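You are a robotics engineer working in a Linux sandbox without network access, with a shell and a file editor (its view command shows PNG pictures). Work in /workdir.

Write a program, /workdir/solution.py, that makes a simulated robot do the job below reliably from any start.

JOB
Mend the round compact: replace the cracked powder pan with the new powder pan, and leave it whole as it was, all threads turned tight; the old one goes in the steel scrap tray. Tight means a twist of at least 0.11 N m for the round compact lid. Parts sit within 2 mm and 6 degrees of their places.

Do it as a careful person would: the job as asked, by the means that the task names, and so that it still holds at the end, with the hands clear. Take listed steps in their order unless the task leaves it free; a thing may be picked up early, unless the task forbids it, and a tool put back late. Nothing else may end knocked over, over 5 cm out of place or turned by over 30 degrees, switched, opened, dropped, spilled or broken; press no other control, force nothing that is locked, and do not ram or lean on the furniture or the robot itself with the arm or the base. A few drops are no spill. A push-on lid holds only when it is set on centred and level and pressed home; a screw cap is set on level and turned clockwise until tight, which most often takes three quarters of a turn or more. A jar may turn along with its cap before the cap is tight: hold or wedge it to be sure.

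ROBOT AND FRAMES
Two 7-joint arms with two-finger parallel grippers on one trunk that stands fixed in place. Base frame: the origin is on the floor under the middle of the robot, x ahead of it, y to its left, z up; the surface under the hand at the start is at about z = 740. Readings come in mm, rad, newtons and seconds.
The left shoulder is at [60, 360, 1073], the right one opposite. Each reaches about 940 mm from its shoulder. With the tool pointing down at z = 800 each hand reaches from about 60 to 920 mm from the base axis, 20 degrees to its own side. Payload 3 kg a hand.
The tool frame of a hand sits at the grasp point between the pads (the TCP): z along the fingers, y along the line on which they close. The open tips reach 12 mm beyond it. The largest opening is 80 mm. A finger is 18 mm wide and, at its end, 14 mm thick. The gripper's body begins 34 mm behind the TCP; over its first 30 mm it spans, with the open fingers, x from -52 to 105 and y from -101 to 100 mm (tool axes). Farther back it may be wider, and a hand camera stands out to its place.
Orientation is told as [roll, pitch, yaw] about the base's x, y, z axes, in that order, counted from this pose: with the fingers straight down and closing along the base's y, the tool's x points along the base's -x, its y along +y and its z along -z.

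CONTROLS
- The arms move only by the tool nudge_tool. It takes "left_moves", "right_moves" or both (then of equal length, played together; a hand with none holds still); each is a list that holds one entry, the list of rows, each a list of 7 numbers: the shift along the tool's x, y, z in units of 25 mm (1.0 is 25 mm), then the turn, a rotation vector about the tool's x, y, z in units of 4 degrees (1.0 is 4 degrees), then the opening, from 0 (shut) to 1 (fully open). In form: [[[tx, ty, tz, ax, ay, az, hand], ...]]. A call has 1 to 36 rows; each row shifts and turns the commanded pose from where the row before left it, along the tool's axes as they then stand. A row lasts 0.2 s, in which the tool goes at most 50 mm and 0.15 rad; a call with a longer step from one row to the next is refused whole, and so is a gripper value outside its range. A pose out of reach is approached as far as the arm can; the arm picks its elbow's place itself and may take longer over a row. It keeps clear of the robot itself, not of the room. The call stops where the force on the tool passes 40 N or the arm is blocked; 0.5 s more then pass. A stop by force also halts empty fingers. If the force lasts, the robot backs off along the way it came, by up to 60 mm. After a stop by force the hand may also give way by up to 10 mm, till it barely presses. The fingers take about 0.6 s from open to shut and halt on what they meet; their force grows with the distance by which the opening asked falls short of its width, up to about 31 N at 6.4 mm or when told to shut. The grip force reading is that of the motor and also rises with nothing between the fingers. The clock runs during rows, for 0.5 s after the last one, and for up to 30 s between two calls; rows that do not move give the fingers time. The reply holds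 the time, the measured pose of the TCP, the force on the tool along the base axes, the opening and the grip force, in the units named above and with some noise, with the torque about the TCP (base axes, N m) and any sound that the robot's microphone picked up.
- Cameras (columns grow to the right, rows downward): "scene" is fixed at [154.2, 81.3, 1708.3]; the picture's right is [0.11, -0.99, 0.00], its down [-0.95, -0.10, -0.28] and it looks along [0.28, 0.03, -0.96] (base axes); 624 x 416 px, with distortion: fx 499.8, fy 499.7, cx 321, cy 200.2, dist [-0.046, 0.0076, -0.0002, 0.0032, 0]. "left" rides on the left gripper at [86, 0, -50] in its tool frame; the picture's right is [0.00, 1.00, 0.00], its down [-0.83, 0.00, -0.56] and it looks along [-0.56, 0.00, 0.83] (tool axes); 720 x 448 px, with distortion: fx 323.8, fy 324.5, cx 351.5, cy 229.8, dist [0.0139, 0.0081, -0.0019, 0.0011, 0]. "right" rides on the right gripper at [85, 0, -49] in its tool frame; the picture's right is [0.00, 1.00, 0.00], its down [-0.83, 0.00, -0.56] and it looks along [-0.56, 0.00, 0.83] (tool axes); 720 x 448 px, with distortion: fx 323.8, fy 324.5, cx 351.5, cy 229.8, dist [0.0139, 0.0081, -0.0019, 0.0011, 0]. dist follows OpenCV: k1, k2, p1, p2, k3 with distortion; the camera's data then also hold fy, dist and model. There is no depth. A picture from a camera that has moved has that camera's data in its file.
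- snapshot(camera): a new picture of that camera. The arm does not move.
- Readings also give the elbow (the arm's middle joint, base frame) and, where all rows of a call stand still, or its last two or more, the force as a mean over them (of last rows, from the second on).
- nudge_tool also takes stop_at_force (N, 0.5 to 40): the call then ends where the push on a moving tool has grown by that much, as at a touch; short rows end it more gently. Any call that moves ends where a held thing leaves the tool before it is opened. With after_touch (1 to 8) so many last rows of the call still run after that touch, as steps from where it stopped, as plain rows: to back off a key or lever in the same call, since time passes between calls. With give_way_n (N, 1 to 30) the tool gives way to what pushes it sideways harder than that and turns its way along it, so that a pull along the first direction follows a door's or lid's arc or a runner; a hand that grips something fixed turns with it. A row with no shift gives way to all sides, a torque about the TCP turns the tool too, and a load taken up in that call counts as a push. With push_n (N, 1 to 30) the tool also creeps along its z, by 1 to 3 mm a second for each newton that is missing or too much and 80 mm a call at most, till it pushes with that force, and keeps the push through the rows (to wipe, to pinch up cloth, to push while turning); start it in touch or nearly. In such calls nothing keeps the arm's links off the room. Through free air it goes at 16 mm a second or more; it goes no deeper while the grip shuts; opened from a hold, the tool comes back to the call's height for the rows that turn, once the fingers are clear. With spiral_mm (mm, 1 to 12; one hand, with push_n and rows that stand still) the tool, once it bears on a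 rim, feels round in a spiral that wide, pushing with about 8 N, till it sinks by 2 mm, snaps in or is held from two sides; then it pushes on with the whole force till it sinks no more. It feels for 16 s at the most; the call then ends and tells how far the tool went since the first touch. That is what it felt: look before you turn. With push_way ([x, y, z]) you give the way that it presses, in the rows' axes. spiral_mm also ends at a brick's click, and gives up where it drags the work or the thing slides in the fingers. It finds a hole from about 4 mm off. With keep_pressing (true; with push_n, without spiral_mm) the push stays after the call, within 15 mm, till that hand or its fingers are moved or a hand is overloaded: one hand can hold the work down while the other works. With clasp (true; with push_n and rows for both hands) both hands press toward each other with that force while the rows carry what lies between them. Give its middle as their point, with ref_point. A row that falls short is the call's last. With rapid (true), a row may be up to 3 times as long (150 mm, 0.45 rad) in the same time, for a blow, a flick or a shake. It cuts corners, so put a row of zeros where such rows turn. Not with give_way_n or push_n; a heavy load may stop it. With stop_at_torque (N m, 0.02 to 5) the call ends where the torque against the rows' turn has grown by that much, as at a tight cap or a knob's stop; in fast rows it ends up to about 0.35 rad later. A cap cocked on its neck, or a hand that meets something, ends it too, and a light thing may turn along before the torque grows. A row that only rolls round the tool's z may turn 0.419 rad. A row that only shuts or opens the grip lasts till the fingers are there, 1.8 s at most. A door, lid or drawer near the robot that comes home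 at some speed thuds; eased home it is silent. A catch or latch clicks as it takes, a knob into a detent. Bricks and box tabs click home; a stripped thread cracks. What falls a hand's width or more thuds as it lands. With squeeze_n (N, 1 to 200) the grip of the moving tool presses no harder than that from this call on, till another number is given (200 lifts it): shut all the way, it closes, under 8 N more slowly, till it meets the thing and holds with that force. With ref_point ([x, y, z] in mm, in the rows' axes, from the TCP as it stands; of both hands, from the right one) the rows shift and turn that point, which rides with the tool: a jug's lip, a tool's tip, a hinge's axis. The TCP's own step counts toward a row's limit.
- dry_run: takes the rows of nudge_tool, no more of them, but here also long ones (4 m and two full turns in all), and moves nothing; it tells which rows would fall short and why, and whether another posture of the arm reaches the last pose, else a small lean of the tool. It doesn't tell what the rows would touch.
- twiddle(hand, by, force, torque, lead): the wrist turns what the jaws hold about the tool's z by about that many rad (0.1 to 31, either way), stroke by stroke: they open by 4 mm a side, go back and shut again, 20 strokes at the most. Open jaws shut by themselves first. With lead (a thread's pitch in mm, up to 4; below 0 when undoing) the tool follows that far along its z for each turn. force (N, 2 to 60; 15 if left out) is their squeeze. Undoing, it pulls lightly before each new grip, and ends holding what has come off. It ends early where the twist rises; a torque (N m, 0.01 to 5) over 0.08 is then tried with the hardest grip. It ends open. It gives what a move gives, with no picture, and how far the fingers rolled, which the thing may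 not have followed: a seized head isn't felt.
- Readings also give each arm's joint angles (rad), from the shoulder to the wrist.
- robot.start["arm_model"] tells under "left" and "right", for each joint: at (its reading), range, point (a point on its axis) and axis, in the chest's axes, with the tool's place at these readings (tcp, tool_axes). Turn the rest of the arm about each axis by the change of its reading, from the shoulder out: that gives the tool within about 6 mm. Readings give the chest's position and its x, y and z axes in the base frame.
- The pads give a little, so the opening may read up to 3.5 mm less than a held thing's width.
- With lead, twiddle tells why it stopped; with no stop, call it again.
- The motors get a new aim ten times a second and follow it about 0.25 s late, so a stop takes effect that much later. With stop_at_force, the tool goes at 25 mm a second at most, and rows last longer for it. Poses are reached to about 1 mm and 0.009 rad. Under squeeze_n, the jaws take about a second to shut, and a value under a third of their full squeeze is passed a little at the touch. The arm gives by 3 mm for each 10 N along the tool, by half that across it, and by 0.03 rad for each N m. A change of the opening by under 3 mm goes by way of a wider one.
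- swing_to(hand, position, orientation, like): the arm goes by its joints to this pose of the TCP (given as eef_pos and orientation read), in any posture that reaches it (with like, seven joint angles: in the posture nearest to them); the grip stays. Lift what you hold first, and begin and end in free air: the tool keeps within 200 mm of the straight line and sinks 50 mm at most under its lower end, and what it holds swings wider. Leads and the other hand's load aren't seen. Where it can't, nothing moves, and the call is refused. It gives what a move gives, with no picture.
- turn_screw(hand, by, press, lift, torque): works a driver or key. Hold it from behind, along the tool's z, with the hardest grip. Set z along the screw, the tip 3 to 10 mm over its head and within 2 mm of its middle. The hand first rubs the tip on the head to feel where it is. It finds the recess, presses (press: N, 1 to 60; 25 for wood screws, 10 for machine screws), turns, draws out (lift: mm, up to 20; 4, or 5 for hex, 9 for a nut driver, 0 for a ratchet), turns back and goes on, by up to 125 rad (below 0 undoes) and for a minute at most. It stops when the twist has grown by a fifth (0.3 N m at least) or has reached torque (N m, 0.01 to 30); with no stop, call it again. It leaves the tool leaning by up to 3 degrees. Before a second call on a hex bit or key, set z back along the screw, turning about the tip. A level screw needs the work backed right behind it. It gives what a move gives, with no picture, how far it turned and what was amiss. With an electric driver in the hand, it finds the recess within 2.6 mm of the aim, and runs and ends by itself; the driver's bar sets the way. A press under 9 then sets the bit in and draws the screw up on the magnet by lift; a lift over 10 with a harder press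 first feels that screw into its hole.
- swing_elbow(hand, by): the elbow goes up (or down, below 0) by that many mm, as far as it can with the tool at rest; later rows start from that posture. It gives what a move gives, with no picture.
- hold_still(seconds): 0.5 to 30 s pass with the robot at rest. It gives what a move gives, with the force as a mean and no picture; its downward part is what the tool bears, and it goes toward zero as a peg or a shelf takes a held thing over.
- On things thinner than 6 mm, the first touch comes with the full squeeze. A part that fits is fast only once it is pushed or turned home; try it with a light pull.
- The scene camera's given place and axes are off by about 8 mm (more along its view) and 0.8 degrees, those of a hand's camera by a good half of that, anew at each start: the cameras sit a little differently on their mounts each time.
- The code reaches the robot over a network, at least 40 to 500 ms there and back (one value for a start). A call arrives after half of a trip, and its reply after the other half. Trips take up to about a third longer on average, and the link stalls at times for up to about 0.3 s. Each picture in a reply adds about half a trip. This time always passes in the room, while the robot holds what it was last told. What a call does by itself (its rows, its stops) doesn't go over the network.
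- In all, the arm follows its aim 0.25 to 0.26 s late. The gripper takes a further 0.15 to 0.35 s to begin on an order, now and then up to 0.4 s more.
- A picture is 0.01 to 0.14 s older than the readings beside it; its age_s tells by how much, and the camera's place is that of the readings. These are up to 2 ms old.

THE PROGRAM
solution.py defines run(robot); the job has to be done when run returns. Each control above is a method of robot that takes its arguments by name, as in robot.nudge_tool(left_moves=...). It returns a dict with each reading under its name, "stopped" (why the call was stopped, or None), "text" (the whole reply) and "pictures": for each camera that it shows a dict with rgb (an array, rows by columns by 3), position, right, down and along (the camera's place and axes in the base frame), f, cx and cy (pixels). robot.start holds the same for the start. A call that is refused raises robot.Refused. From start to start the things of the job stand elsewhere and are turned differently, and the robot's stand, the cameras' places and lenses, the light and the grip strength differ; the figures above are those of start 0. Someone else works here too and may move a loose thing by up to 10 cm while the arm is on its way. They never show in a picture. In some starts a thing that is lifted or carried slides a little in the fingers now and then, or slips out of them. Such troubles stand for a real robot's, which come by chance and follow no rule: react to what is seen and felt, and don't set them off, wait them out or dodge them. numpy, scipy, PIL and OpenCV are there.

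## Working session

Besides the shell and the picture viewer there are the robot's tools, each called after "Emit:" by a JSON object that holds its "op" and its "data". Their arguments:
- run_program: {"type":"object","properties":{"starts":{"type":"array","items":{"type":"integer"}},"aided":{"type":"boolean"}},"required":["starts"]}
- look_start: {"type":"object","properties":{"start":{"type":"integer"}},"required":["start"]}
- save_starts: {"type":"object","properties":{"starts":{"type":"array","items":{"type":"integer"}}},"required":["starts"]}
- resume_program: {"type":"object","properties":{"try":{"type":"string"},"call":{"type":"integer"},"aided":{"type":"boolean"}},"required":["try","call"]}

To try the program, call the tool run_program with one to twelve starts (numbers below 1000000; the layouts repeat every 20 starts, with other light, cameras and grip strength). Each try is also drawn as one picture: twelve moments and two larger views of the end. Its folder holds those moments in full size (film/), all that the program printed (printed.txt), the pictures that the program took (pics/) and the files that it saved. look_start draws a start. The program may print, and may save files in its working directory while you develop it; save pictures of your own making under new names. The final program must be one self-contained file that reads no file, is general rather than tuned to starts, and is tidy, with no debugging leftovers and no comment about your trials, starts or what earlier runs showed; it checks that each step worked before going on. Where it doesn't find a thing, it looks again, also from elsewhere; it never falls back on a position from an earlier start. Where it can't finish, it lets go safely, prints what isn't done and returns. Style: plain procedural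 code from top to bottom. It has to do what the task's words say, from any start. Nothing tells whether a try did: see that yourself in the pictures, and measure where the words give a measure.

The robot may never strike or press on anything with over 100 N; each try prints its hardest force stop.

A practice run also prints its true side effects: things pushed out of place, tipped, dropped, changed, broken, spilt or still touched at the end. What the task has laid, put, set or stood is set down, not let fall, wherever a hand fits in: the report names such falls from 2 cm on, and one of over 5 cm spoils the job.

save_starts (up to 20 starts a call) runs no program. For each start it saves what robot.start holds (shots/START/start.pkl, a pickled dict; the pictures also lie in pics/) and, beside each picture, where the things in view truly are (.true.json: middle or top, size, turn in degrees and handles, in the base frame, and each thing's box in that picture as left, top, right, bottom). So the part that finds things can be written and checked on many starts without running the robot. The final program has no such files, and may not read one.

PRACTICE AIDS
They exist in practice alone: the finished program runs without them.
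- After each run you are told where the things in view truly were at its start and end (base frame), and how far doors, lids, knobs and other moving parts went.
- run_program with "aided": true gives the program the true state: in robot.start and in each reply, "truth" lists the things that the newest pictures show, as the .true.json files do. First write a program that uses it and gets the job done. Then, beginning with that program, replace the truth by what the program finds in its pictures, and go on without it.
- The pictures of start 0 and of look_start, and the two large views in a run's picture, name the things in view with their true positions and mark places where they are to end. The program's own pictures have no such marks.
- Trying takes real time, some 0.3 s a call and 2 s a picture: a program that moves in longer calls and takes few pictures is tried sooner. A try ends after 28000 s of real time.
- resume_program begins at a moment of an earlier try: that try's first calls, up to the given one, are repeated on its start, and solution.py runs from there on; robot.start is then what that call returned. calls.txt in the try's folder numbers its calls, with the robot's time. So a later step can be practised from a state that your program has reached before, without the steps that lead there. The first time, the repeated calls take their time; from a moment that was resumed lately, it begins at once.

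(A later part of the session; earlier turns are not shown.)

```bash
cd /workdir; wc -l dev/main.py; sed -n 1,420p dev/main.py
```

```text
808 dev/main.py
"""Mend the round compact: swap its cracked powder pan for the new one.

One hand does the work and finds everything with its own camera. The lid is turned with the
fingertips pressed on its top, so that the same press holds the loose base on the board.
Lengths are in mm, angles in degrees, forces in N. A part's place is the middle of its foot.
"""
from collections import namedtuple
from types import SimpleNamespace

import cv2
import numpy as np
from scipy.optimize import least_squares
from scipy.spatial.transform import Rotation

# seat: height of the foot in the whole compact; grip: TCP over the foot;
# rim: radius and height of the circle that is measured in pictures (the lid's gold ring);
# below: the part that it goes over; force: what it is pressed home with.
Part = namedtuple("Part", "colour radius height seat grip rim below force")
PARTS = {
    "base": Part("purple", 29.0, 17.0, 0.0, 15.0, (29.1, 11.5), None, None),
    "cracked pan": Part("peach", 20.0, 13.0, 12.0, 18.8, (19.4, 13.0), "base", None),
    "new pan": Part("peach", 20.0, 13.0, 12.0, 18.8, (19.4, 13.0), "base", 6),
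    "bezel": Part("gold", 25.0, 13.0, 17.0, 14.5, (24.9, 13.2), "new pan", 14),
    "puff": Part("pink", 21.0, 11.5, 27.0, 17.0, (21.1, 9.3), "bezel", 3),
    "lid": Part("purple", 29.5, 32.3, 12.0, 24.0, (19.2, 32.3), "puff", 6),
}
# Hue, its tolerance and full saturation, with the board taken as neutral grey.
COLOURS = {"purple": (-6, 26, 0.42), "pink": (24, 18, 0.26), "peach": (55, 10, 0.5), "gold": (68, 11, 0.5)}
TABLE, BOARD_THICKNESS, BOARD_HALF = 740.0, 12.0, (165.0, 230.0)
TRAY_HALF, TRAY_FLOOR, TRAY_RIM = (55.0, 55.0), 4.0, 13.0
THREAD_RISE, THREAD_TURN = 3.75, 540.0
TIGHT = (0.21, 0.15)  # N m: the twist aimed at and the least accepted, both over the 0.11 that is asked

TIP = 12.0  # fingertips beyond the TCP
GIVE = 0.3  # mm that the arm yields for each N along the tool
REACH = 790.0  # from the shoulder, level, with the tool pointing down
HOVER = 85.0  # TCP over the board when the empty hand travels
BEYOND = 55.0  # with the TCP this far past a thing, the camera looks nearly straight down on it
DOWN = np.diag([-1.0, 1.0, -1.0])
UP = np.array([0.0, 0.0, 1.0])
WAYS = np.array([[np.cos(a), np.sin(a), 0.0] for a in np.radians(np.arange(0, 360, 5))])
CLEAR, FAINT = 0.35, 0.16  # least match of a part's outline: in plain view, and in glare or nearly edge-on
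CELL = 2.5
PLAN = np.mgrid[150:860:CELL, -450:450:CELL, 0:1].transpose(1, 2, 3, 0)[:, :, 0]


class Mishap(Exception):
    """A check failed; the step is begun again."""


def check(holds, otherwise):
    if not holds:
        raise Mishap(otherwise)


def wrap(angle, period=360.0):
    return (angle + period / 2) % period - period / 2


def apart(a, b):
    return np.linalg.norm(a[..., :2] - b[..., :2], axis=-1)


def at_height(point, z):
    return np.array([point[0], point[1], z])


def best(scored):
    return max(scored, key=lambda entry: entry[0])


# ---------------------------------------------------------------- moving

def attitude(yaw, lean=0.0):
    return Rotation.from_euler("yz", [lean, yaw], degrees=True).as_matrix() @ DOWN


def new_arm(robot, side):
    start, model = robot.start, robot.start["arm_model"][side]
    arm = SimpleNamespace(
        robot=robot, side=side, outward=1 if side == "left" else -1, opening=80.0, held=None, heard="",
        shoulder=np.add(start["chest position"], np.dot(model["point"][0], start["chest axes"])),
        sense=np.sign(model["axis"][6][2]), wrist_range=np.degrees(model["range"][6]),
        yaw=0.0, wrist=np.degrees(start[side + "_joint angles"][6]), mount=np.zeros(6), bias=np.zeros(3))
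    arm.aside = np.array([380.0, 480.0 * arm.outward, 1070.0])
    read(arm, start)
    return arm


def read(arm, reply):
    side = arm.side
    angles = np.degrees(reply[side + "_orientation"])
    wrist = np.degrees(reply[side + "_joint angles"][6])
    rough = arm.yaw + arm.sense * (wrist - arm.wrist)
    arm.yaw, arm.lean, arm.wrist = rough + wrap(angles[2] - rough), angles[1], wrist
    arm.rot = Rotation.from_euler("xyz", angles, degrees=True).as_matrix() @ DOWN
    arm.pos = np.array(reply[side + "_eef_pos"], float)
    arm.load = reply[side + "_wrist_force"][2]
    arm.stop = reply["stopped"] or ""
    arm.width = reply[side + "_gripper_width"]
    arm.heard += " ".join(line for line in reply["text"].splitlines() if line.startswith("heard"))


def holding(arm, name):
    return -4.0 < arm.width - 2 * PARTS[name].radius < 1.0


def nudge(arm, rows, **options):
    """Play rows of shifts and turns; True if they ran to their end."""
    rows = [[*map(float, row), arm.opening / 80] for row in rows]
    for first in range(0, len(rows), 36):
        read(arm, arm.robot.nudge_tool(**{arm.side + "_moves": [rows[first:first + 36]]}, **options))
        check(not arm.held or holding(arm, arm.held), f"the {arm.held} slipped in the fingers or out of them")
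        if arm.stop:
            return False
    return True


def stay(arm, rows=1, **options):
    return nudge(arm, np.zeros((rows, 6)), **options)


def shift(arm, by, step=5.0, **options):
    count = max(1, int(np.ceil(np.linalg.norm(by) / step)))
    return nudge(arm, [[*(arm.rot.T @ by / count / 25), 0, 0, 0]] * count, **options)


def roll(arm, by, step, **options):
    """Turn about the vertical, anticlockwise from above for a positive angle."""
    count = int(np.ceil(abs(by) / step))
    return nudge(arm, [[0, 0, 0, 0, 0, -by / count / 4]] * count, **options)


def fly(arm, to, yaw=None, lean=0.0):
    """Go through free air in a straight line, starting and ending gently."""
    way, turn, tip = np.subtract(to, arm.pos), 0.0 if yaw is None else yaw - arm.yaw, lean - arm.lean
    steps = max(np.linalg.norm(way) / (18 if arm.held else 30), np.hypot(turn, tip) / 7, 1.5)
    share = (1 - np.cos(np.linspace(0, np.pi, int(np.ceil(steps * np.pi / 2)) + 1))) / 2
    frames = [arm.rot] + [attitude(arm.yaw + turn * s, arm.lean + tip * s) for s in share[1:]]
    rows = [[*(a.T @ way * s / 25), *Rotation.from_matrix(a.T @ b).as_rotvec(degrees=True) / 4]
            for a, b, s in zip(frames, frames[1:], np.diff(share))]
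    check(nudge(arm, rows), "the arm was stopped on its way")


def travel(arm, to, yaw=None, lean=0.0):
    """Rise first, cross over, sink last."""
    if to[2] > arm.pos[2] + 3:
        fly(arm, at_height(arm.pos, to[2]), lean=arm.lean)
    if to[2] < arm.pos[2] - 30:
        fly(arm, at_height(to, arm.pos[2]), yaw, lean)
    fly(arm, to, yaw, lean)


def settle(arm, to):
    """Work off what the joints' friction leaves of a move."""
    for _ in range(8):
        if apart(to, arm.pos) < 0.6 and abs(to[2] - arm.pos[2]) < 0.7:
            return
        shift(arm, 0.8 * (to - arm.pos))
    check(np.linalg.norm(to - arm.pos) < 2.0, "the arm doesn't reach its aim")


def sink(arm, to):
    check(shift(arm, to - arm.pos, step=3.0, stop_at_force=4), "something is in the hand's way")
    settle(arm, to)


def touch(arm, lowest):
    check(not shift(arm, (lowest - arm.pos[2]) * UP, step=1.25, stop_at_force=2.5), "the hand met nothing below")


def press(arm, force):
    for _ in range(4):
        stay(arm, 5, push_n=force)
        if arm.load > 0.7 * force - 1:
            return
    raise Mishap("the hand finds nothing to press on")


def ease(arm):
    if arm.load > 1:
        shift(arm, (GIVE * arm.load + 1) * UP)


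def let_go(arm, opening):
    """Open by stages, so that no pad drags the part along."""
    width, arm.held = arm.width, None
    ease(arm)
    for stage in (width - 2, width + 2, width + 6, opening):
        arm.opening = float(np.clip(stage, 0, 80))
        stay(arm)


def swing(arm, to, angles=(0, 0, 0)):
    """Go through free air by the joints, into a posture like the one at the start."""
    read(arm, arm.robot.swing_to(hand=arm.side, position=to.tolist(), orientation=np.radians(angles).tolist(),
                                 like=arm.robot.start[arm.side + "_joint angles"]))
    arm.yaw = wrap(arm.yaw)
    check(not arm.stop, "the arm was stopped on its way")


def retire(arm):
    let_go(arm, 80)
    shift(arm, -70 * arm.rot[:, 2], step=10)
    swing(arm, arm.aside)


def wrist_span(arm):
    low, high = sorted(arm.yaw + arm.sense * (arm.wrist_range - arm.wrist))
    return low + 14, high - 14


# ---------------------------------------------------------------- seeing

def look(arm):
    """Take a picture and balance it on its commonest pale tint, which is the board's."""
    picture = arm.robot.snapshot(camera=arm.side)["pictures"][arm.side]
    rgb = cv2.GaussianBlur(picture["rgb"].astype(np.float32), (0, 0), 0.8) + 2
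    some = rgb[::3, ::3].reshape(-1, 3)
    tints = np.log(some[:, [0, 2]] / some[:, 1:2])
    counts = cv2.GaussianBlur(np.histogram2d(*tints.T, bins=40, range=[[-0.25, 0.25]] * 2)[0], (0, 0), 1.5)
    common = (np.array(np.unravel_index(counts.argmax(), counts.shape)) + 0.5) / 80 - 0.25
    red, green, blue = cv2.split(rgb / np.median(some[abs(tints - common).max(1) < 0.04], axis=0))
    light, chroma = (red + green + blue) / 3, (red - green) + 1j * (red + green - 2 * blue) / 3 ** 0.5
    view = SimpleNamespace(picture=picture, light=light, yellow=chroma.imag, tint=chroma / light)
    pose_camera(view, arm.mount, arm.bias)
    return view


def pose_camera(view, mount, bias):
    axes = np.transpose([view.picture[key] for key in ("right", "down", "along")])
    view.eye = view.picture["position"] - bias + axes @ mount[:3]
    view.axes = axes @ Rotation.from_rotvec(mount[3:], degrees=True).as_matrix()


def sample(view, image, points, unseen=0.0):
    """The image's values where these points of the room appear in it."""
    lens = view.picture
    x, y, depth = np.moveaxis((points - view.eye) @ view.axes, -1, 0)
    x, y = x / np.maximum(depth, 1), y / np.maximum(depth, 1)
    k1, k2, p1, p2, k3 = lens["dist"]
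    s = np.minimum(x * x + y * y, 4)
    radial = 1 + s * (k1 + s * (k2 + s * k3))
    column = lens["cx"] + lens["f"] * (x * radial + 2 * p1 * x * y + p2 * (s + 2 * x * x))
    row = lens["cy"] + lens["fy"] * (y * radial + p1 * (s + 2 * y * y) + 2 * p2 * x * y)
    return cv2.remap(image.astype(np.float32), column.astype(np.float32), row.astype(np.float32),
                     cv2.INTER_LINEAR, borderValue=unseen)


def colour(view, name, most=1.0):
    hue, tolerance, saturation = COLOURS[PARTS[name].colour]
    off = abs(np.angle(view.tint * np.exp(-1j * np.radians(hue)), deg=True))
    return np.clip(abs(view.tint) / saturation, 0, most) * np.clip(2 - 2 * off / tolerance, 0, 1)


def walls(view, name, places, ways, radius):
    """Where a part's own colour runs on down a wall that faces the camera."""
    return ((places - view.eye) @ ways.T + radius < 0) & (PARTS[name].colour != "peach")


def match(view, name, places):
    """Of many places, the one where the part's outline stands out best, and how well (0 to 1)."""
    part, ways, image = PARTS[name], WAYS[::3], colour(view, name)
    radius, height = (part.radius, part.height - 2) if name == "lid" else part.rim
    heights = np.where(walls(view, name, places, ways, radius), 0.0, height)
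    outline = places[:, None] + radius * ways + heights[..., None] * UP
    face = places[:, None] + radius * (0.85 if name == "bezel" else 0.45) * ways + height * UP
    inside, outside, filled = (sample(view, image, points).mean(1)
                               for points in (outline - 2.5 * ways, outline + 2.5 * ways, face))
    scores = (inside - outside) * np.sqrt(filled)
    return scores.max(), places[scores.argmax()]


def rim_rays(view, name, place, reach):
    """Lines of sight, in the camera's axes, to where the part's rim crosses spokes from its supposed middle."""
    radius, height = PARTS[name].rim
    circle, steps = place + height * UP + radius * WAYS, np.arange(-reach - 1.25, reach + 1.3, 0.25)
    image = view.yellow if name == "lid" else colour(view, name, most=1.4)
    profile = sample(view, image, circle[:, None] + WAYS[:, None] * steps[:, None], np.nan)
    inner, middle, outer = profile[:, :-10], profile[:, 5:-5], profile[:, 10:]
    edge = np.nan_to_num(5 * np.minimum(middle - inner, middle - outer) if name == "lid" else inner - outer)
    near_peak = abs(np.arange(edge.shape[1]) - edge.argmax(1)[:, None]) < 7
    weights = np.clip(edge - 0.5 * edge.max(1, keepdims=True), 0, None) * near_peak
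    offsets = weights @ steps[5:-5] / (weights.sum(1) + 1e-9)
    seen = (edge.max(1) > 0.3) & ((name == "lid") | ~walls(view, name, place, WAYS, radius))
    return ((circle + WAYS * offsets[:, None])[seen] - view.eye) @ view.axes


def misses(view, name, rays, place):
    radius, height = PARTS[name].rim
    ways = rays @ view.axes.T
    return apart(view.eye + ways * (place[2] + height - view.eye[2]) / ways[:, 2:], place) - radius


def fit(view, name, guess, free=2):
    """The place that puts the rim on its edges, moving the first `free` coordinates; else None."""
    place = np.array(guess, float)
    for reach in (6, 3, 1.5):
        rays = rim_rays(view, name, place, reach)
        if len(rays) < 14:
            return None
        place[:free] = least_squares(lambda p: misses(view, name, rays, np.r_[p, place[free:]]),
                                     place[:free], loss="cauchy", f_scale=0.4).x
    return place if np.sum(abs(misses(view, name, rays, place)) < 0.6) >= 14 else None


def is_cracked(view, place):
    """Whether dark lines cross the powder of the pan at this place."""
    rings = place + PARTS["new pan"].height * UP + np.arange(4, 16)[:, None, None] * WAYS
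    light = sample(view, view.light, rings)
    return np.mean(light < 0.85 * np.median(light, axis=1, keepdims=True)) > 0.08


def ribbon(view, place):
    """The direction of the pale ribbon across the puff at this place."""
    rings = place + PARTS["puff"].height * UP + np.arange(8, 16)[:, None, None] * WAYS
    pink = sample(view, colour(view, "puff"), rings).mean(0)
    return np.angle(-pink @ (WAYS[:, 0] + 1j * WAYS[:, 1]) ** 2, deg=True) / 2


def inset(points, box):
    """How far points lie inside a rectangle, given as middle, yaw and half sizes."""
    middle, yaw, half = box
    along = (points[..., :2] - middle[:2]) @ attitude(yaw)[:2, :2]
    return (half - abs(along)).min(-1)


def best_box(evidence, half, inner, outer, yaws):
    """The rectangle in a plan with most evidence in one band of insets and least in another."""
    size = int((np.hypot(*half) - outer[0]) / CELL)
    cells = np.mgrid[-size:size + 1, -size:size + 1].transpose(1, 2, 0) * CELL
    found = []
    for yaw in yaws:
        depth = inset(cells, (np.zeros(2), yaw, half))
        pro, contra = [(depth > low) & (depth < high) for low, high in (inner, outer)]
        scores = cv2.filter2D(evidence, -1, pro / pro.sum() - contra / contra.sum(), borderType=cv2.BORDER_CONSTANT)
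        found.append((scores.max(), (PLAN.reshape(-1, 3)[scores.argmax()], yaw, half)))
    return best(found)


def spot_tray(view, bench):
    light = np.log(sample(view, view.light, PLAN + (bench.top + TRAY_RIM) * UP, np.nan))
    lines = np.clip(np.nan_to_num(np.hypot(*np.gradient(light))) / 0.1, 0, 1) * (inset(PLAN, bench.board) > -15)
    return best_box(lines.astype(np.float32), TRAY_HALF, (-2, 11), (-17, -7), range(0, 90, 4))


# ---------------------------------------------------------------- finding

def in_base(bench, name):
    return apart(bench.at[name], bench.at["base"]) < 10


def note(bench, name, place):
    """Record a part's place. If it is at the height of its seat, the base and all in it are there too."""
    if abs(place[2] - bench.top - PARTS[name].seat) < 4:
        for other in [other for other in bench.at if in_base(bench, other)]:
            bench.at[other] = at_height(place, bench.at[other][2])
    bench.at[name] = place


def search(view, bench, name, within, least=FAINT):
    """Roughly where a part shows, within this distance of its last place; None if it doesn't."""
    last, hue = bench.at[name], COLOURS[PARTS[name].colour][0]
    places = PLAN[(apart(PLAN, last) < within) & (inset(PLAN, bench.board) > -20)]
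    for other, there in bench.at.items():
        if abs(COLOURS[PARTS[other].colour][0] - hue) < 20 and apart(there, last) > 35:
            places = places[apart(places, there) > 25]
    if not len(places):
        return None
    score, guess = best(match(view, name, places + (bench.top + z) * UP) for z in range(0, 31, 6))
    return guess if score > least else None


def measure(view, bench, name, guess):
    """The exact place of a part that lies level on the board, in the tray or in its seat; else None."""
    place = None if guess is None else fit(view, name, guess, free=3)
    if place is None:
        return None
    seat = bench.top + PARTS[name].seat
    levels = (bench.top + (TRAY_FLOOR if inset(place, bench.tray) > 0 else 0),
              np.clip(place[2], seat, seat + (THREAD_RISE if name == "lid" else 0)))
    level = min(levels, key=lambda z: abs(z - place[2]))
    return fit(view, name, at_height(place, level)) if abs(level - place[2]) < 5.5 else None


def clear_yaw(arm, bench, name, place, room=18):
    """The smallest turn of the hand that leaves room for the fingers and keeps the arm within reach."""
    def cost(yaw):
        frame = attitude(yaw)
        spread = np.outer([-1, 1], PARTS[name].radius + np.array([15, 25, 35])).ravel()
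        fingers = place + spread[:, None] * frame[:, 1]
        gaps = [apart(fingers, there).min() - PARTS[other].radius for other, there in bench.at.items()
                if other != name and apart(there, place) > 10]
        gaps.append(abs(inset(fingers, bench.tray)).min() + 5)
        stretch = apart(place - BEYOND * frame[:, 0], arm.shoulder) - REACH
        return max(0, room - min(gaps)) + max(0, stretch) + abs(yaw) / 100
    return min(-arm.outward * np.arange(-30, 151, 15), key=cost)


def carrying_height(arm, bench):
    if not arm.held:
        return bench.top + HOVER
    return max(there[2] + PARTS[name].height for name, there in bench.at.items() if name != arm.held) + 8 + arm.offset[2]


def find(arm, bench, name):
    """Look at a part from right above it, searching the board if it is gone. True if it lies level."""
    least, across = CLEAR, -90 * arm.outward
    lookouts = [(bench.at[name], 0, 200, CLEAR), (bench.board[0], 0, 300, CLEAR), (bench.board[0], across, 300, CLEAR),
                (bench.board[0], across, 250, FAINT), (bench.board[0], 0, 250, FAINT)]
    for _ in range(8):
        last = bench.at[name]
        yaw = clear_yaw(arm, bench, name, last)
        travel(arm, at_height(last - BEYOND * attitude(yaw)[:, 0], carrying_height(arm, bench)), yaw)
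        view = bench.view = look(arm)
        place = measure(view, bench, name, search(view, bench, name, 12))
        if place is not None:
            seen = name if "pan" not in name else "cracked pan" if is_cracked(view, place) else "new pan"
            if seen == name:
                note(bench, name, place)
```

```bash
cd /workdir; sed -n 420,900p dev/main.py
```

```text
                note(bench, name, place)
                return True
            bench.at[name], bench.at[seen] = bench.at[seen], place
            continue
        guess = search(view, bench, name, 140, least)
        if guess is not None and apart(guess, last) < 12:
            bench.at[name] = guess
            return False
        while guess is None and lookouts:
            over, yaw, height, least = lookouts.pop(0)
            travel(arm, at_height(over, bench.top + height), yaw, 20)
            guess = search(look(arm), bench, name, 600, least)
        if guess is None:
            break
        bench.at[name] = guess
    raise Mishap(f"the {name} wasn't found")


def find_tray(arm, bench):
    for over, height in ((bench.tray[0], 130), (bench.tray[0], 200), (bench.board[0], 300), (None, 130)):
        over = bench.tray[0] if over is None else over
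        travel(arm, at_height(over, bench.top + height), 0, 10)
        score, tray = spot_tray(look(arm), bench)
        if score > 0.3:
            bench.tray = tray
            if apart(tray[0], over) < 30:
                return at_height(tray[0], bench.top + TRAY_FLOOR)
    raise Mishap("the scrap tray wasn't found")


def survey(arms, ahead, height):
    """Find the board, the compact, the new pan and the tray from high up, with both cameras."""
    views, top = [], TABLE + BOARD_THICKNESS
    for arm in arms:
        travel(arm, [ahead, 190 * arm.outward, height], 0, 24)
        views.append(look(arm))
    grey = sum(sample(view, np.where(abs(view.tint) < 0.15, 1, -1), PLAN + top * UP) for view in views)
    board_score, board = best_box(grey.clip(-1, 1), BOARD_HALF, (0, 40), (-25, 0), range(-90, 90, 3))
    check(board_score > 1.0, "the board wasn't seen")
    bench = SimpleNamespace(top=top, board=board, taken=[], snapped=False, ribbon=None)
    places = PLAN[inset(PLAN, board) > 0] + top * UP
    tray_score, bench.tray = best(spot_tray(view, bench) for view in views)
    lid_score, lid = best(match(view, "lid", places + PARTS["lid"].seat * UP) for view in views)
    pan_score, pan = best(match(view, "new pan", places) for view in views)
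    check(min(tray_score, lid_score, pan_score) > 0.3, "the compact, the new pan and the tray weren't all seen")
    bench.at = {name: at_height(lid, top + part.seat) for name, part in PARTS.items()}
    bench.at["new pan"] = pan
    return bench


def calibrate(arm, bench):
    """Solve for how the camera sits on the hand, from views of the lid's ring; then feel the lid's height."""
    views, rays, tools = [], [], []
    for yaw, lean, ahead, aside, height in ((0, 0, 0, 0, 150), (0, 22, 0, 0, 100), (0, 0, 40, 35, 75),
                                            (90, 0, 0, -35, 75), (170, 0, 30, 0, 80), (90, -12, 30, 0, 85)):
        yaw *= -arm.outward
        travel(arm, at_height(bench.at["lid"] + attitude(yaw) @ [-ahead, aside, 0], bench.top + height), yaw, lean)
        view = look(arm)
        guess = search(view, bench, "lid", 40)
        place = None if guess is None else fit(view, "lid", guess, free=3)
        if place is None:
            continue
        if not views:
            note(bench, "lid", at_height(place, bench.at["lid"][2]))
        views.append(view)
        rays.append(rim_rays(view, "lid", place, 2))
        tools.append((np.c_[arm.rot, np.eye(3)[:, :2]], view.picture["position"] - arm.pos))
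    check(len(views) >= 5, "the compact wasn't where it had been")
    # The camera's given place and the tool's reading differ by a small constant in the base frame.
    terms, offsets = (np.concatenate(column) for column in zip(*tools))
    bias = np.append(np.linalg.lstsq(terms, offsets, rcond=None)[0][3:], 0)

    def errors(unknown):
        for view in views:
            pose_camera(view, unknown[:6], bias)
        return [misses(view, "lid", ray, unknown[6:]) for view, ray in zip(views, rays)]

    solved = least_squares(lambda unknown: np.concatenate(errors(unknown)), np.r_[np.zeros(6), bench.at["lid"]],
                           loss="soft_l1", f_scale=0.2).x
    check(max(np.median(abs(error)) for error in errors(solved)) < 0.6, "the views of the compact don't agree")
    mount, lid = solved[:6], solved[6:]
    felt = feel_top(arm, "lid", lid, arm.yaw)
    check(abs(felt - lid[2]) < 4, "the lid wasn't felt where it was seen")
    arm.mount, arm.bias, bench.top = mount, bias + (lid[2] - felt) * UP, felt - PARTS["lid"].seat
    bench.at = {name: at_height(there, bench.top) if name == "new pan" else
                at_height(lid, bench.top + PARTS[name].seat) for name, there in bench.at.items()}


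# ---------------------------------------------------------------- handling

def feel_top(arm, name, place, yaw, doubt=6):
    """Stand the fingertips on a part's top; gives the height of its foot."""
    over = PARTS[name].height + TIP
    arm.opening = 34 if name == "bezel" else 26
    travel(arm, at_height(place, max(arm.pos[2], place[2] + over + 12)), yaw)
    sink(arm, at_height(place, min(arm.pos[2], place[2] + over + doubt)))
    touch(arm, place[2] + over - doubt)
    return arm.pos[2] - over


def pick(arm, bench, name, level):
    """Grip a part that has just been found, and lift it. One that lies askew is felt for first."""
    part, place = PARTS[name], bench.at[name]
    yaw = clear_yaw(arm, bench, name, place, 18 if level else 50)
    if not level:
        place = at_height(place, max(feel_top(arm, name, place, yaw, doubt=40) - 5, bench.top))
        fly(arm, arm.pos + 15 * UP)
    arm.opening = min(2 * part.radius + (16 if level else 26), 80)
    travel(arm, at_height(place, arm.pos[2]), yaw)
    settle(arm, at_height(place, arm.pos[2]))
    if level:
        sink(arm, place + part.grip * UP)
    else:
        shift(arm, place + part.grip * UP - arm.pos, step=1.25, stop_at_force=2.5)
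    before, arm.opening = arm.pos, 0.0
    if name == "bezel" and level and in_base(bench, name):
        # Barely shut, the tips slide down to the base's neck and hold the base while the bezel is pulled.
        stay(arm, squeeze_n=3)
        stay(arm, 10, push_n=14)
        stay(arm, 2, squeeze_n=200)
        shift(arm, (GIVE * arm.load + 3) * UP, step=2.5)
        place, bench.snapped = place + 2 * UP, False
    else:
        stay(arm, squeeze_n=200)
    check(holding(arm, name), f"the fingers closed to {arm.width:.0f} mm, which isn't the {name}")
    arm.held = name
    arm.offset = arm.rot.T @ ((place if level else at_height(place, bench.top)) - arm.pos) * [1, 0, 1]
    fly(arm, at_height(before, carrying_height(arm, bench)))


def carry(arm, bench, place, yaw):
    """Bring the held part over a place; gives the TCP's position for setting it there."""
    goal = place - attitude(yaw) @ arm.offset
    travel(arm, at_height(goal, carrying_height(arm, bench)), yaw)
    return goal


def release(arm, bench, height, spare=16):
    """Open, see that the part stayed between the pads, and rise."""
    name = arm.held
    bench.at[name] = place = at_height(arm.pos + arm.rot @ arm.offset, height)
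    for _ in range(3):
        let_go(arm, 2 * PARTS[name].radius + spare)
        _, seen = match(look(arm), name, place + np.outer(np.arange(-10, 11), arm.rot[:, 1]))
        if apart(seen, place) < spare / 2 - 1:
            break
        arm.opening = 0.0
        stay(arm)
    else:
        let_go(arm, 80)
    fly(arm, at_height(arm.pos, bench.top + HOVER))


def set_down(arm, bench, place, spare=16):
    """Lower the held part until it rests, and let go. Where it rests too soon, nothing is parked again."""
    goal = carry(arm, bench, place, clear_yaw(arm, bench, arm.held, place))
    if shift(arm, goal + 9 * UP - arm.pos, step=3.0, stop_at_force=4):
        touch(arm, place[2] + TIP - 3)
    if arm.pos[2] > goal[2] + 6:
        bench.taken.append(place)
    release(arm, bench, place[2], spare)


def park(arm, bench):
    """Set the held part down on a roomy place of the board near the base."""
    others = [there for name, there in bench.at.items() if name != arm.held]
    room = [apart(PLAN, there) - 30 for there in others + bench.taken]
    room += [-inset(PLAN, bench.tray), inset(PLAN, bench.board) + 10, REACH - apart(PLAN, arm.shoulder)]
    worth = np.minimum(np.min(room, axis=0), 72) - 0.12 * apart(PLAN, bench.at["base"])
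    set_down(arm, bench, at_height(PLAN.reshape(-1, 3)[worth.argmax()], bench.top))


def recover(arm, bench):
    """Set down what is still held, open and rise."""
    for _ in range(3):
        name = arm.held
        try:
            if name and holding(arm, name):
                park(arm, bench)
            elif name:
                bench.at[name], arm.held = at_height(arm.pos, bench.top), None
            elif arm.opening == 0:
                let_go(arm, max(arm.width + 16, 26))
            return fly(arm, at_height(arm.pos, max(arm.pos[2], bench.top + HOVER)), lean=arm.lean)
        except (Mishap, arm.robot.Refused) as trouble:
            print(f"Mishap: {trouble}.")


def turn_over(arm, bench):
    """Pass the held part to the other hand, which faces it with fingers crossed and parks it the other way up."""
    name, other, meeting = arm.held, arm.partner, np.array([500.0, 0.0, bench.top + 190])
    part = PARTS[name]
    fly(arm, at_height(arm.pos, meeting[2]))
    try:
        swing(arm, meeting, (-90 * arm.outward, 90 - 45 * arm.outward, 0))
        grip = arm.pos + arm.rot @ (arm.offset - [0, 0, part.height - part.grip])
        swing(other, grip + 110 * arm.rot[:, 2], (-90 * other.outward, 90 - 45 * other.outward, 0))
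        sink(other, grip)
        other.opening = 0.0
        stay(other)
        if holding(other, name):
            other.held, other.offset = name, np.array([0, 0, part.grip])
    finally:
        holder, empty = (other, arm) if other.held else (arm, other)
        retire(empty)
        swing(holder, meeting)
        recover(holder, bench)
        retire(other)


# ---------------------------------------------------------------- the steps of the job

def stand_on_lid(arm, bench, end):
    """Put the fingertips on the lid with the wrist at one end of its span; gives the turn that is free."""
    fly(arm, at_height(bench.at["lid"], arm.pos[2]))
    span = wrist_span(arm)
    feel_top(arm, "lid", bench.at["lid"], span[end])
    return span[1] - span[0]


def lid_rise(arm, bench):
    """With the fingertips on the lid: how far it stands over its closed height."""
    return arm.pos[2] - TIP - PARTS["lid"].height - bench.top - PARTS["lid"].seat


def unscrew(arm, bench):
    turned = 0.0
    for _ in range(5):
        free, begun = stand_on_lid(arm, bench, 0), arm.yaw
        if lid_rise(arm, bench) < 0.6:
            press(arm, 28)
            roll(arm, 36, 6, push_n=28)
        roll(arm, begun + free - arm.yaw, 14, push_n=16)
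        turned += arm.yaw - begun
        rise = lid_rise(arm, bench)
        ease(arm)
        check(find(arm, bench, "lid") and in_base(bench, "lid"), "the lid isn't level on the base")
        if turned > THREAD_TURN + 40 and rise > THREAD_RISE - 0.8:
            return
    raise Mishap("the lid doesn't come up")


def take_off(arm, bench, name):
    """See to it that a part lies level on the board, well clear of the base."""
    for parked in range(5):
        level = find(arm, bench, name)
        if name == "puff" and level and bench.ribbon is None:
            bench.ribbon = ribbon(bench.view, bench.at[name])
        if level and apart(bench.at[name], bench.at["base"]) > 72:
            return
        if name == "lid" and level and in_base(bench, name):
            unscrew(arm, bench)
        pick(arm, bench, name, level)
        if name == "lid" and parked and not level:  # set down flat, it shows no gold ring: it is upside down
            turn_over(arm, bench)
        else:
            park(arm, bench)
    raise Mishap(f"the {name} doesn't come to lie on the board")


def scrap(arm, bench, name):
    for _ in range(4):
        middle = find_tray(arm, bench)
        level = find(arm, bench, name)
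        if level and inset(bench.at[name], bench.tray) > 22:
            return
        pick(arm, bench, name, level)
        set_down(arm, bench, middle, spare=10)
    raise Mishap(f"the {name} doesn't come to lie in the tray")


def turn_back(bench):
    """The turn that lays the ribbon of the puff, which has just been found, as it lay at first."""
    return wrap(bench.ribbon - ribbon(bench.view, bench.at["puff"]), 180)


def sits_right(arm, bench, name):
    """Whether a part is in its seat: the pan by sight, the bezel by its snap, the puff by ribbon and touch."""
    if not (find(arm, bench, name) and in_base(bench, name)):
        return False
    place = bench.at[name]
    if name == "new pan":
        base = fit(bench.view, "base", at_height(place, bench.top))
        return base is not None and apart(place, base) < 1.5
    if name == "puff":
        felt = feel_top(arm, name, place, arm.yaw)
        return felt - place[2] < 0.8 and abs(turn_back(bench)) < 4
    return name != "bezel" or bench.snapped


def seat(arm, bench, name):
    """Set a part over the one below it and press it home."""
    part, below = PARTS[name], PARTS[name].below
    check(find(arm, bench, name), f"the {name} doesn't lie level")
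    pick(arm, bench, name, True)
    yaw = clear_yaw(arm, bench, below, bench.at[below])
    if name == "puff":
        yaw = wrap(arm.yaw + turn_back(bench) + 45 * arm.outward, 180) - 45 * arm.outward
    check(find(arm, bench, below) and in_base(bench, below), f"the {below} isn't in its place")
    height = bench.top + part.seat + (THREAD_RISE if name == "lid" else 0)
    goal = carry(arm, bench, at_height(bench.at[below], height), yaw)
    settle(arm, at_height(goal, arm.pos[2]))
    sink(arm, at_height(goal, bench.at[below][2] + PARTS[below].height + 3 + arm.offset[2]))
    arm.heard = ""
    touch(arm, goal[2] - 6)
    press(arm, part.force)
    proud = arm.pos[2] - goal[2]
    if name == "bezel":
        bench.snapped = "snap" in arm.heard
    if proud > 1.5 and "snap" not in arm.heard:
        ease(arm)
        raise Mishap(f"the {name} stands {proud:.1f} mm too high")
    release(arm, bench, height)


def put_in(arm, bench, name):
    """Put a part in its seat; first the one below it, if that has been knocked out of place."""
    below = PARTS[name].below
    take_off(arm, bench, name)
    if below != "base" and not sits_right(arm, bench, below):
        put_in(arm, bench, below)
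    seat(arm, bench, name)
    check(sits_right(arm, bench, name), f"the {name} doesn't sit right")


def close(arm, bench, name):
    put_in(arm, bench, name)
    for _ in range(5):
        free = stand_on_lid(arm, bench, 1)
        press(arm, 16)
        if not roll(arm, 90 - free, 9, push_n=16, stop_at_torque=0.07):
            for twist in TIGHT:
                press(arm, 30)
                rise = lid_rise(arm, bench)
                check(rise < 1.0, f"the lid jams {rise:.1f} mm too high")
                roll(arm, -45, 1.5, push_n=30, stop_at_torque=twist)
                if "torque" in arm.stop:
                    ease(arm)
                    return
        ease(arm)
        check(sits_right(arm, bench, name), "the lid isn't level on the base")
    raise Mishap("the lid doesn't get tight")


def prepare(arms):
    """Look the place over, choose the nearer arm and calibrate its camera."""
    for ahead, height in ((480, 1070), (400, 1120), (560, 1120), (480, 1020)):
        try:
            bench = survey(arms, ahead, height)
            things = np.array([bench.at["base"], bench.at["new pan"], bench.tray[0]])
            arm, idle = sorted(arms, key=lambda one: apart(things, one.shoulder).max())
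            fly(idle, idle.aside, 0)
            arm.partner = idle
            calibrate(arm, bench)
            return arm, bench
        except Mishap as trouble:
            print(f"Mishap: {trouble}.")
    raise Mishap("the things of the job weren't found")


def attempt(arm, bench, step, name):
    for left in range(5, -1, -1):
        try:
            return step(arm, bench, name)
        except (Mishap, arm.robot.Refused) as trouble:
            print(f"Mishap: {trouble}.")
            recover(arm, bench)
            check(left and not arm.held, trouble)


def run(robot):
    steps = [("take off the lid", take_off, "lid"),
             ("take out the puff", take_off, "puff"),
             ("take off the bezel", take_off, "bezel"),
             ("put the cracked pan in the tray", scrap, "cracked pan"),
             ("put in the new pan", put_in, "new pan"),
             ("snap on the bezel", put_in, "bezel"),
             ("put in the puff", put_in, "puff"),
             ("screw the lid tight", close, "lid"),
             ("see that the cracked pan is still in the tray", scrap, "cracked pan")]
    try:
        arm, bench = prepare([new_arm(robot, side) for side in ("left", "right")])
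        while steps:
            attempt(arm, bench, *steps[0][1:])
            steps.pop(0)
        travel(arm, at_height(arm.pos, bench.top + 150))
        print("The compact is mended and the cracked pan is in the scrap tray.")
    except (Mishap, robot.Refused) as trouble:
        print(f"Stopped: {trouble}. Not done: {', '.join(step[0] for step in steps) or 'lifting the hand clear'}.")
```

```bash
cd /workdir; cat dev/tr.sh; cat dev/trace.py; cat dev/t8.py | head -60; ls runs | tail -12; grep -n "" runs/035_start151/printed.txt | head -30
```

```text
#!/bin/bash
# tr.sh run from to : condensed trace
awk -v a=$2 -v b=$3 '{ if ($1 ~ /^[0-9]+$/) n=$1; if (n>=a && n<=b) print }' runs/*$1/trace.txt | grep -v "^   [0-9]* .*\(settle\|let_go\)" | sed -e 's/stopped in row \([0-9]*\) ([a-z]* hand): the \(force\|torque\).*/STOP\1/' -e 's/take_off>//; s/put_in>//; s/look_down>//; s/lift_out>//' | cut -c1-170


# ======== development trace
import pickle, sys as _sys, random as _random
DROP = 0.0
DROP_MAX = 1
_log = open("trace.txt", "w"); _rec = []; _T = {}
_print = print
def print(*a):
    _print(*a, file=_log, flush=True)
    if str(a[0]).startswith(("Mishap", "Stopped", "The compact", "DROP")): _print(*a)
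class _Robot:
    def __init__(self, robot):
        self.r = robot; self.start = robot.start; self.Refused = robot.Refused; self.n = 0; self.dropped = None; self.drops = []
        self.rng = _random.Random(str(robot.start["left_eef_pos"]) + str(DROP))
    def who(self):
        f = _sys._getframe(2); names = []
        while f and f.f_code.co_name not in ("attempt", "run"): names.append(f.f_code.co_name); f = f.f_back
        return ">".join(n for n in names[::-1] if n != "nudge")
    def nudge_tool(self, **k):
        side = "left" if "left_moves" in k else "right"; arm = _arms[side]; who = self.who()
        rows = k[side + "_moves"][0]
        if arm.held and who.endswith("travel>fly") and len(rows) > 3 and self.rng.random() < DROP and self.drops.count(arm.held) < DROP_MAX:
            self.drops.append(arm.held)
            cut = self.rng.randrange(0, len(rows) - 2)
            rows = rows[:cut] + [r[:6] + [min(1, (arm.width + 12) / 80)] for r in rows[cut:cut + 3]]
            self.r.nudge_tool(**{side + "_moves": [rows]}); self.n += 1; self.dropped = arm.held
            k = {side + "_moves": [[[0] * 7]]}
        self.n += 1; rep = self.r.nudge_tool(**k); self.last = rep
        if arm.held and not self.dropped and rep[side + "_gripper_width"] < 30: self.dropped = arm.held
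        extra = [l[:110] for l in rep["text"].split("\n") if not l.startswith(("left_", "right_", "chest", "time_s", "right joints", "left joints"))]
        _print("  ", self.n, who, rep["time_s"], rep[side + "_eef_pos"], round(np.degrees(rep[side + "_orientation"][2])), "F", rep[side + "_wrist_force"], "T", rep[side + "_ft_torque"][2], "w", rep[side + "_gripper_width"], rep[side + "_finger_force"], *extra, file=_log, flush=True)
        return rep
    def swing_to(self, **k):
        side = k["hand"]; self.n += 1; rep = self.r.swing_to(**k)
        _print("  ", self.n, self.who(), side, rep["time_s"], rep[side + "_eef_pos"], np.degrees(rep[side + "_orientation"]).round(), np.degrees(rep[side + "_joint angles"]).round(), "w", rep[side + "_gripper_width"], rep["stopped"], file=_log, flush=True)
        return rep
    def snapshot(self, camera):
        self.n += 1; rep = self.r.snapshot(camera=camera); arm = _arms[camera]
        now = {x["name"]: x for x in rep.get("truth") or [] if "centre" in x and ("pan" in x["name"] or "round" in x["name"] or x["name"] in ("gold bezel", "powder puff", "steel scrap tray"))}
        for k, x in now.items():
            if k not in _T or np.linalg.norm(np.subtract(x["centre"], _T[k]["centre"])) > 1.8 or x["tilt"] != _T[k]["tilt"]:
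                _print("      truth", k, x["centre"], "tilt", x["tilt"], file=_log)
            if self.dropped and _named(k, self.dropped):
                print("DROP", self.dropped, x["centre"], "tilt", x["tilt"], "call", self.n); self.dropped = None
            if arm.held and _named(k, arm.held):
                _print("      in hand", arm.held, (arm.rot.T @ (x["centre"] - arm.pos - PARTS[arm.held].height / 2 * UP) - arm.offset).round(), "tilt", x["tilt"], file=_log)
        _T.update(now); p = dict(rep["pictures"][camera]); p["rgb"] = cv2.imencode(".png", p["rgb"])[1]
        _rec.append(dict(n=self.n, tag=self.who(), side=camera, pic=p, truth=dict(_T), mount=arm.mount, bias=arm.bias, pos=arm.pos, rot=arm.rot, held=arm.held))
        _print("  ", self.n, self.who(), "picture", len(_rec) - 1, file=_log, flush=True)
        return rep
def _named(k, name): return k.endswith(name.split()[-1]) and name.split()[0] in k
_arms = {}; _new_arm = new_arm; _note = note; _run = run
def new_arm(robot, side): _arms[side] = _new_arm(robot, side); return _arms[side]
def note(bench, name, place):
    t = [x for k, x in _T.items() if _named(k, name)]
    _print("      note", name, place.round(1), "err", (place - [*t[0]["centre"][:2], t[0]["foot_top_z"][0]]).round(1) if t else "", file=_log); _note(bench, name, place)
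def run(robot):
    try: _run(_Robot(robot))
    finally: pickle.dump(_rec, open("rec.pkl", "wb"))
import sys,pickle,glob,collections,time
sys.path.insert(0,'dev')
from main import *
NAMES={'base':'round compact base','lid':'round compact lid','puff':'powder puff','bezel':'gold bezel','cracked pan':'cracked powder pan','new pan':'new powder pan'}
def mkview(r):
    p=dict(r['pic']); p['rgb']=cv2.imdecode(p['rgb'],1)
    arm=SimpleNamespace(side='s',mount=r['mount'],bias=r['bias'],robot=SimpleNamespace(snapshot=lambda camera:{'pictures':{'s':p}}))
    return look(arm)
def foot(t): return np.array([*t['centre'][:2],t['foot_top_z'][0]])
def mkbench(r):
    T=r['truth']; b=SimpleNamespace(top=752.1,board=(np.array([500.,0,0]),0,(400,450)))
    t=T['steel scrap tray']; b.tray=(np.array(t['centre']),t['yaw'],TRAY_HALF)
    b.at={k:foot(T[v]) for k,v in NAMES.items() if v in T}
    return b
if __name__=='__main__':
  D=collections.defaultdict(list)
  for f in sorted(glob.glob(sys.argv[1])):
    R=pickle.load(open(f,'rb')); tr=open(f.replace('rec.pkl','trace.txt')).read().split('\n')
    for li,l in enumerate(tr):
        if 'look_down>look picture' not in l and 'find>look picture' not in l: continue
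        if li+1>=len(tr) or 'note' not in tr[li+1]: continue
        i=int(l.split()[-1]); name=tr[li+1].split('note ')[1].split(' [')[0]; r=R[i]
        if not r['mount'].any() or NAMES[name] not in r['truth']: continue
        v=mkview(r); b=mkbench(r); t=r['truth'][NAMES[name]]; tp=foot(t)
        if apart(tp,r['pos'])>70: continue
        g=search(v,b,name,12)
        sc=-1 if g is None else match(v,name,g[None])[0]
        fr=None if g is None else fit(v,name,g,3)
        p=measure(v,b,name,g)
        g2=search(v,b,name,140)
        cr=np.nan
        if 'pan' in name:
            rings = tp + 13 * UP + np.arange(4, 16)[:, None, None] * WAYS
            light = sample(v, v.light, rings); cr=np.mean(light < 0.85 * np.median(light, axis=1, keepdims=True))
        if p is None or t['tilt']>3 or apart(p,tp)>1.3 or g2 is None or apart(g2,tp)>6: print(f[5:16],i,name,'tilt',t['tilt'],'score %.2f'%sc,None if g is None else (g-tp).round(),None if fr is None else (fr-tp).round(1),None if p is None else (p-tp).round(1), None if g2 is None else (g2-tp).round())
        else: D[name,int(round(tp[2]/4)*4)].append([sc,fr[2]-tp[2],*(r['rot'].T@at_height(p-tp,0))[:2],cr])
  np.set_printoptions(precision=2,suppress=True,linewidth=200)
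  for k,v in sorted(D.items()):
    v=np.array(v); print(k,len(v),'mean',v.mean(0),'min',v.min(0),'max',v.max(0))
034_start125
034_start128
035_start140
035_start142
035_start144
035_start146
035_start148
035_start149
035_start151
035_start153
035_start156
035_start157
1:Mishap: the bezel slipped in the fingers or out of them.
2:DROP bezel [450.0, -33.0, 758.0] tilt 0 call 189
3:Mishap: the bezel slipped in the fingers or out of them.
4:DROP bezel [472.0, -41.0, 758.0] tilt 0 call 198
5:DROP lid [439.0, -53.0, 808.0] tilt 1 call 282
6:Mishap: the lid stands 6.5 mm too high.
7:Mishap: the lid slipped in the fingers or out of them.
8:DROP lid [482.0, -123.0, 784.0] tilt 0 call 334
9:Mishap: the lid doesn't come to lie on the board.
10:Mishap: the lid doesn't come to lie on the board.
11:Mishap: the lid doesn't come to lie on the board.
12:Mishap: something is in the hand's way.
13:Stopped: something is in the hand's way. Not done: screw the lid tight, see that the cracked pan is still in the tray.
```

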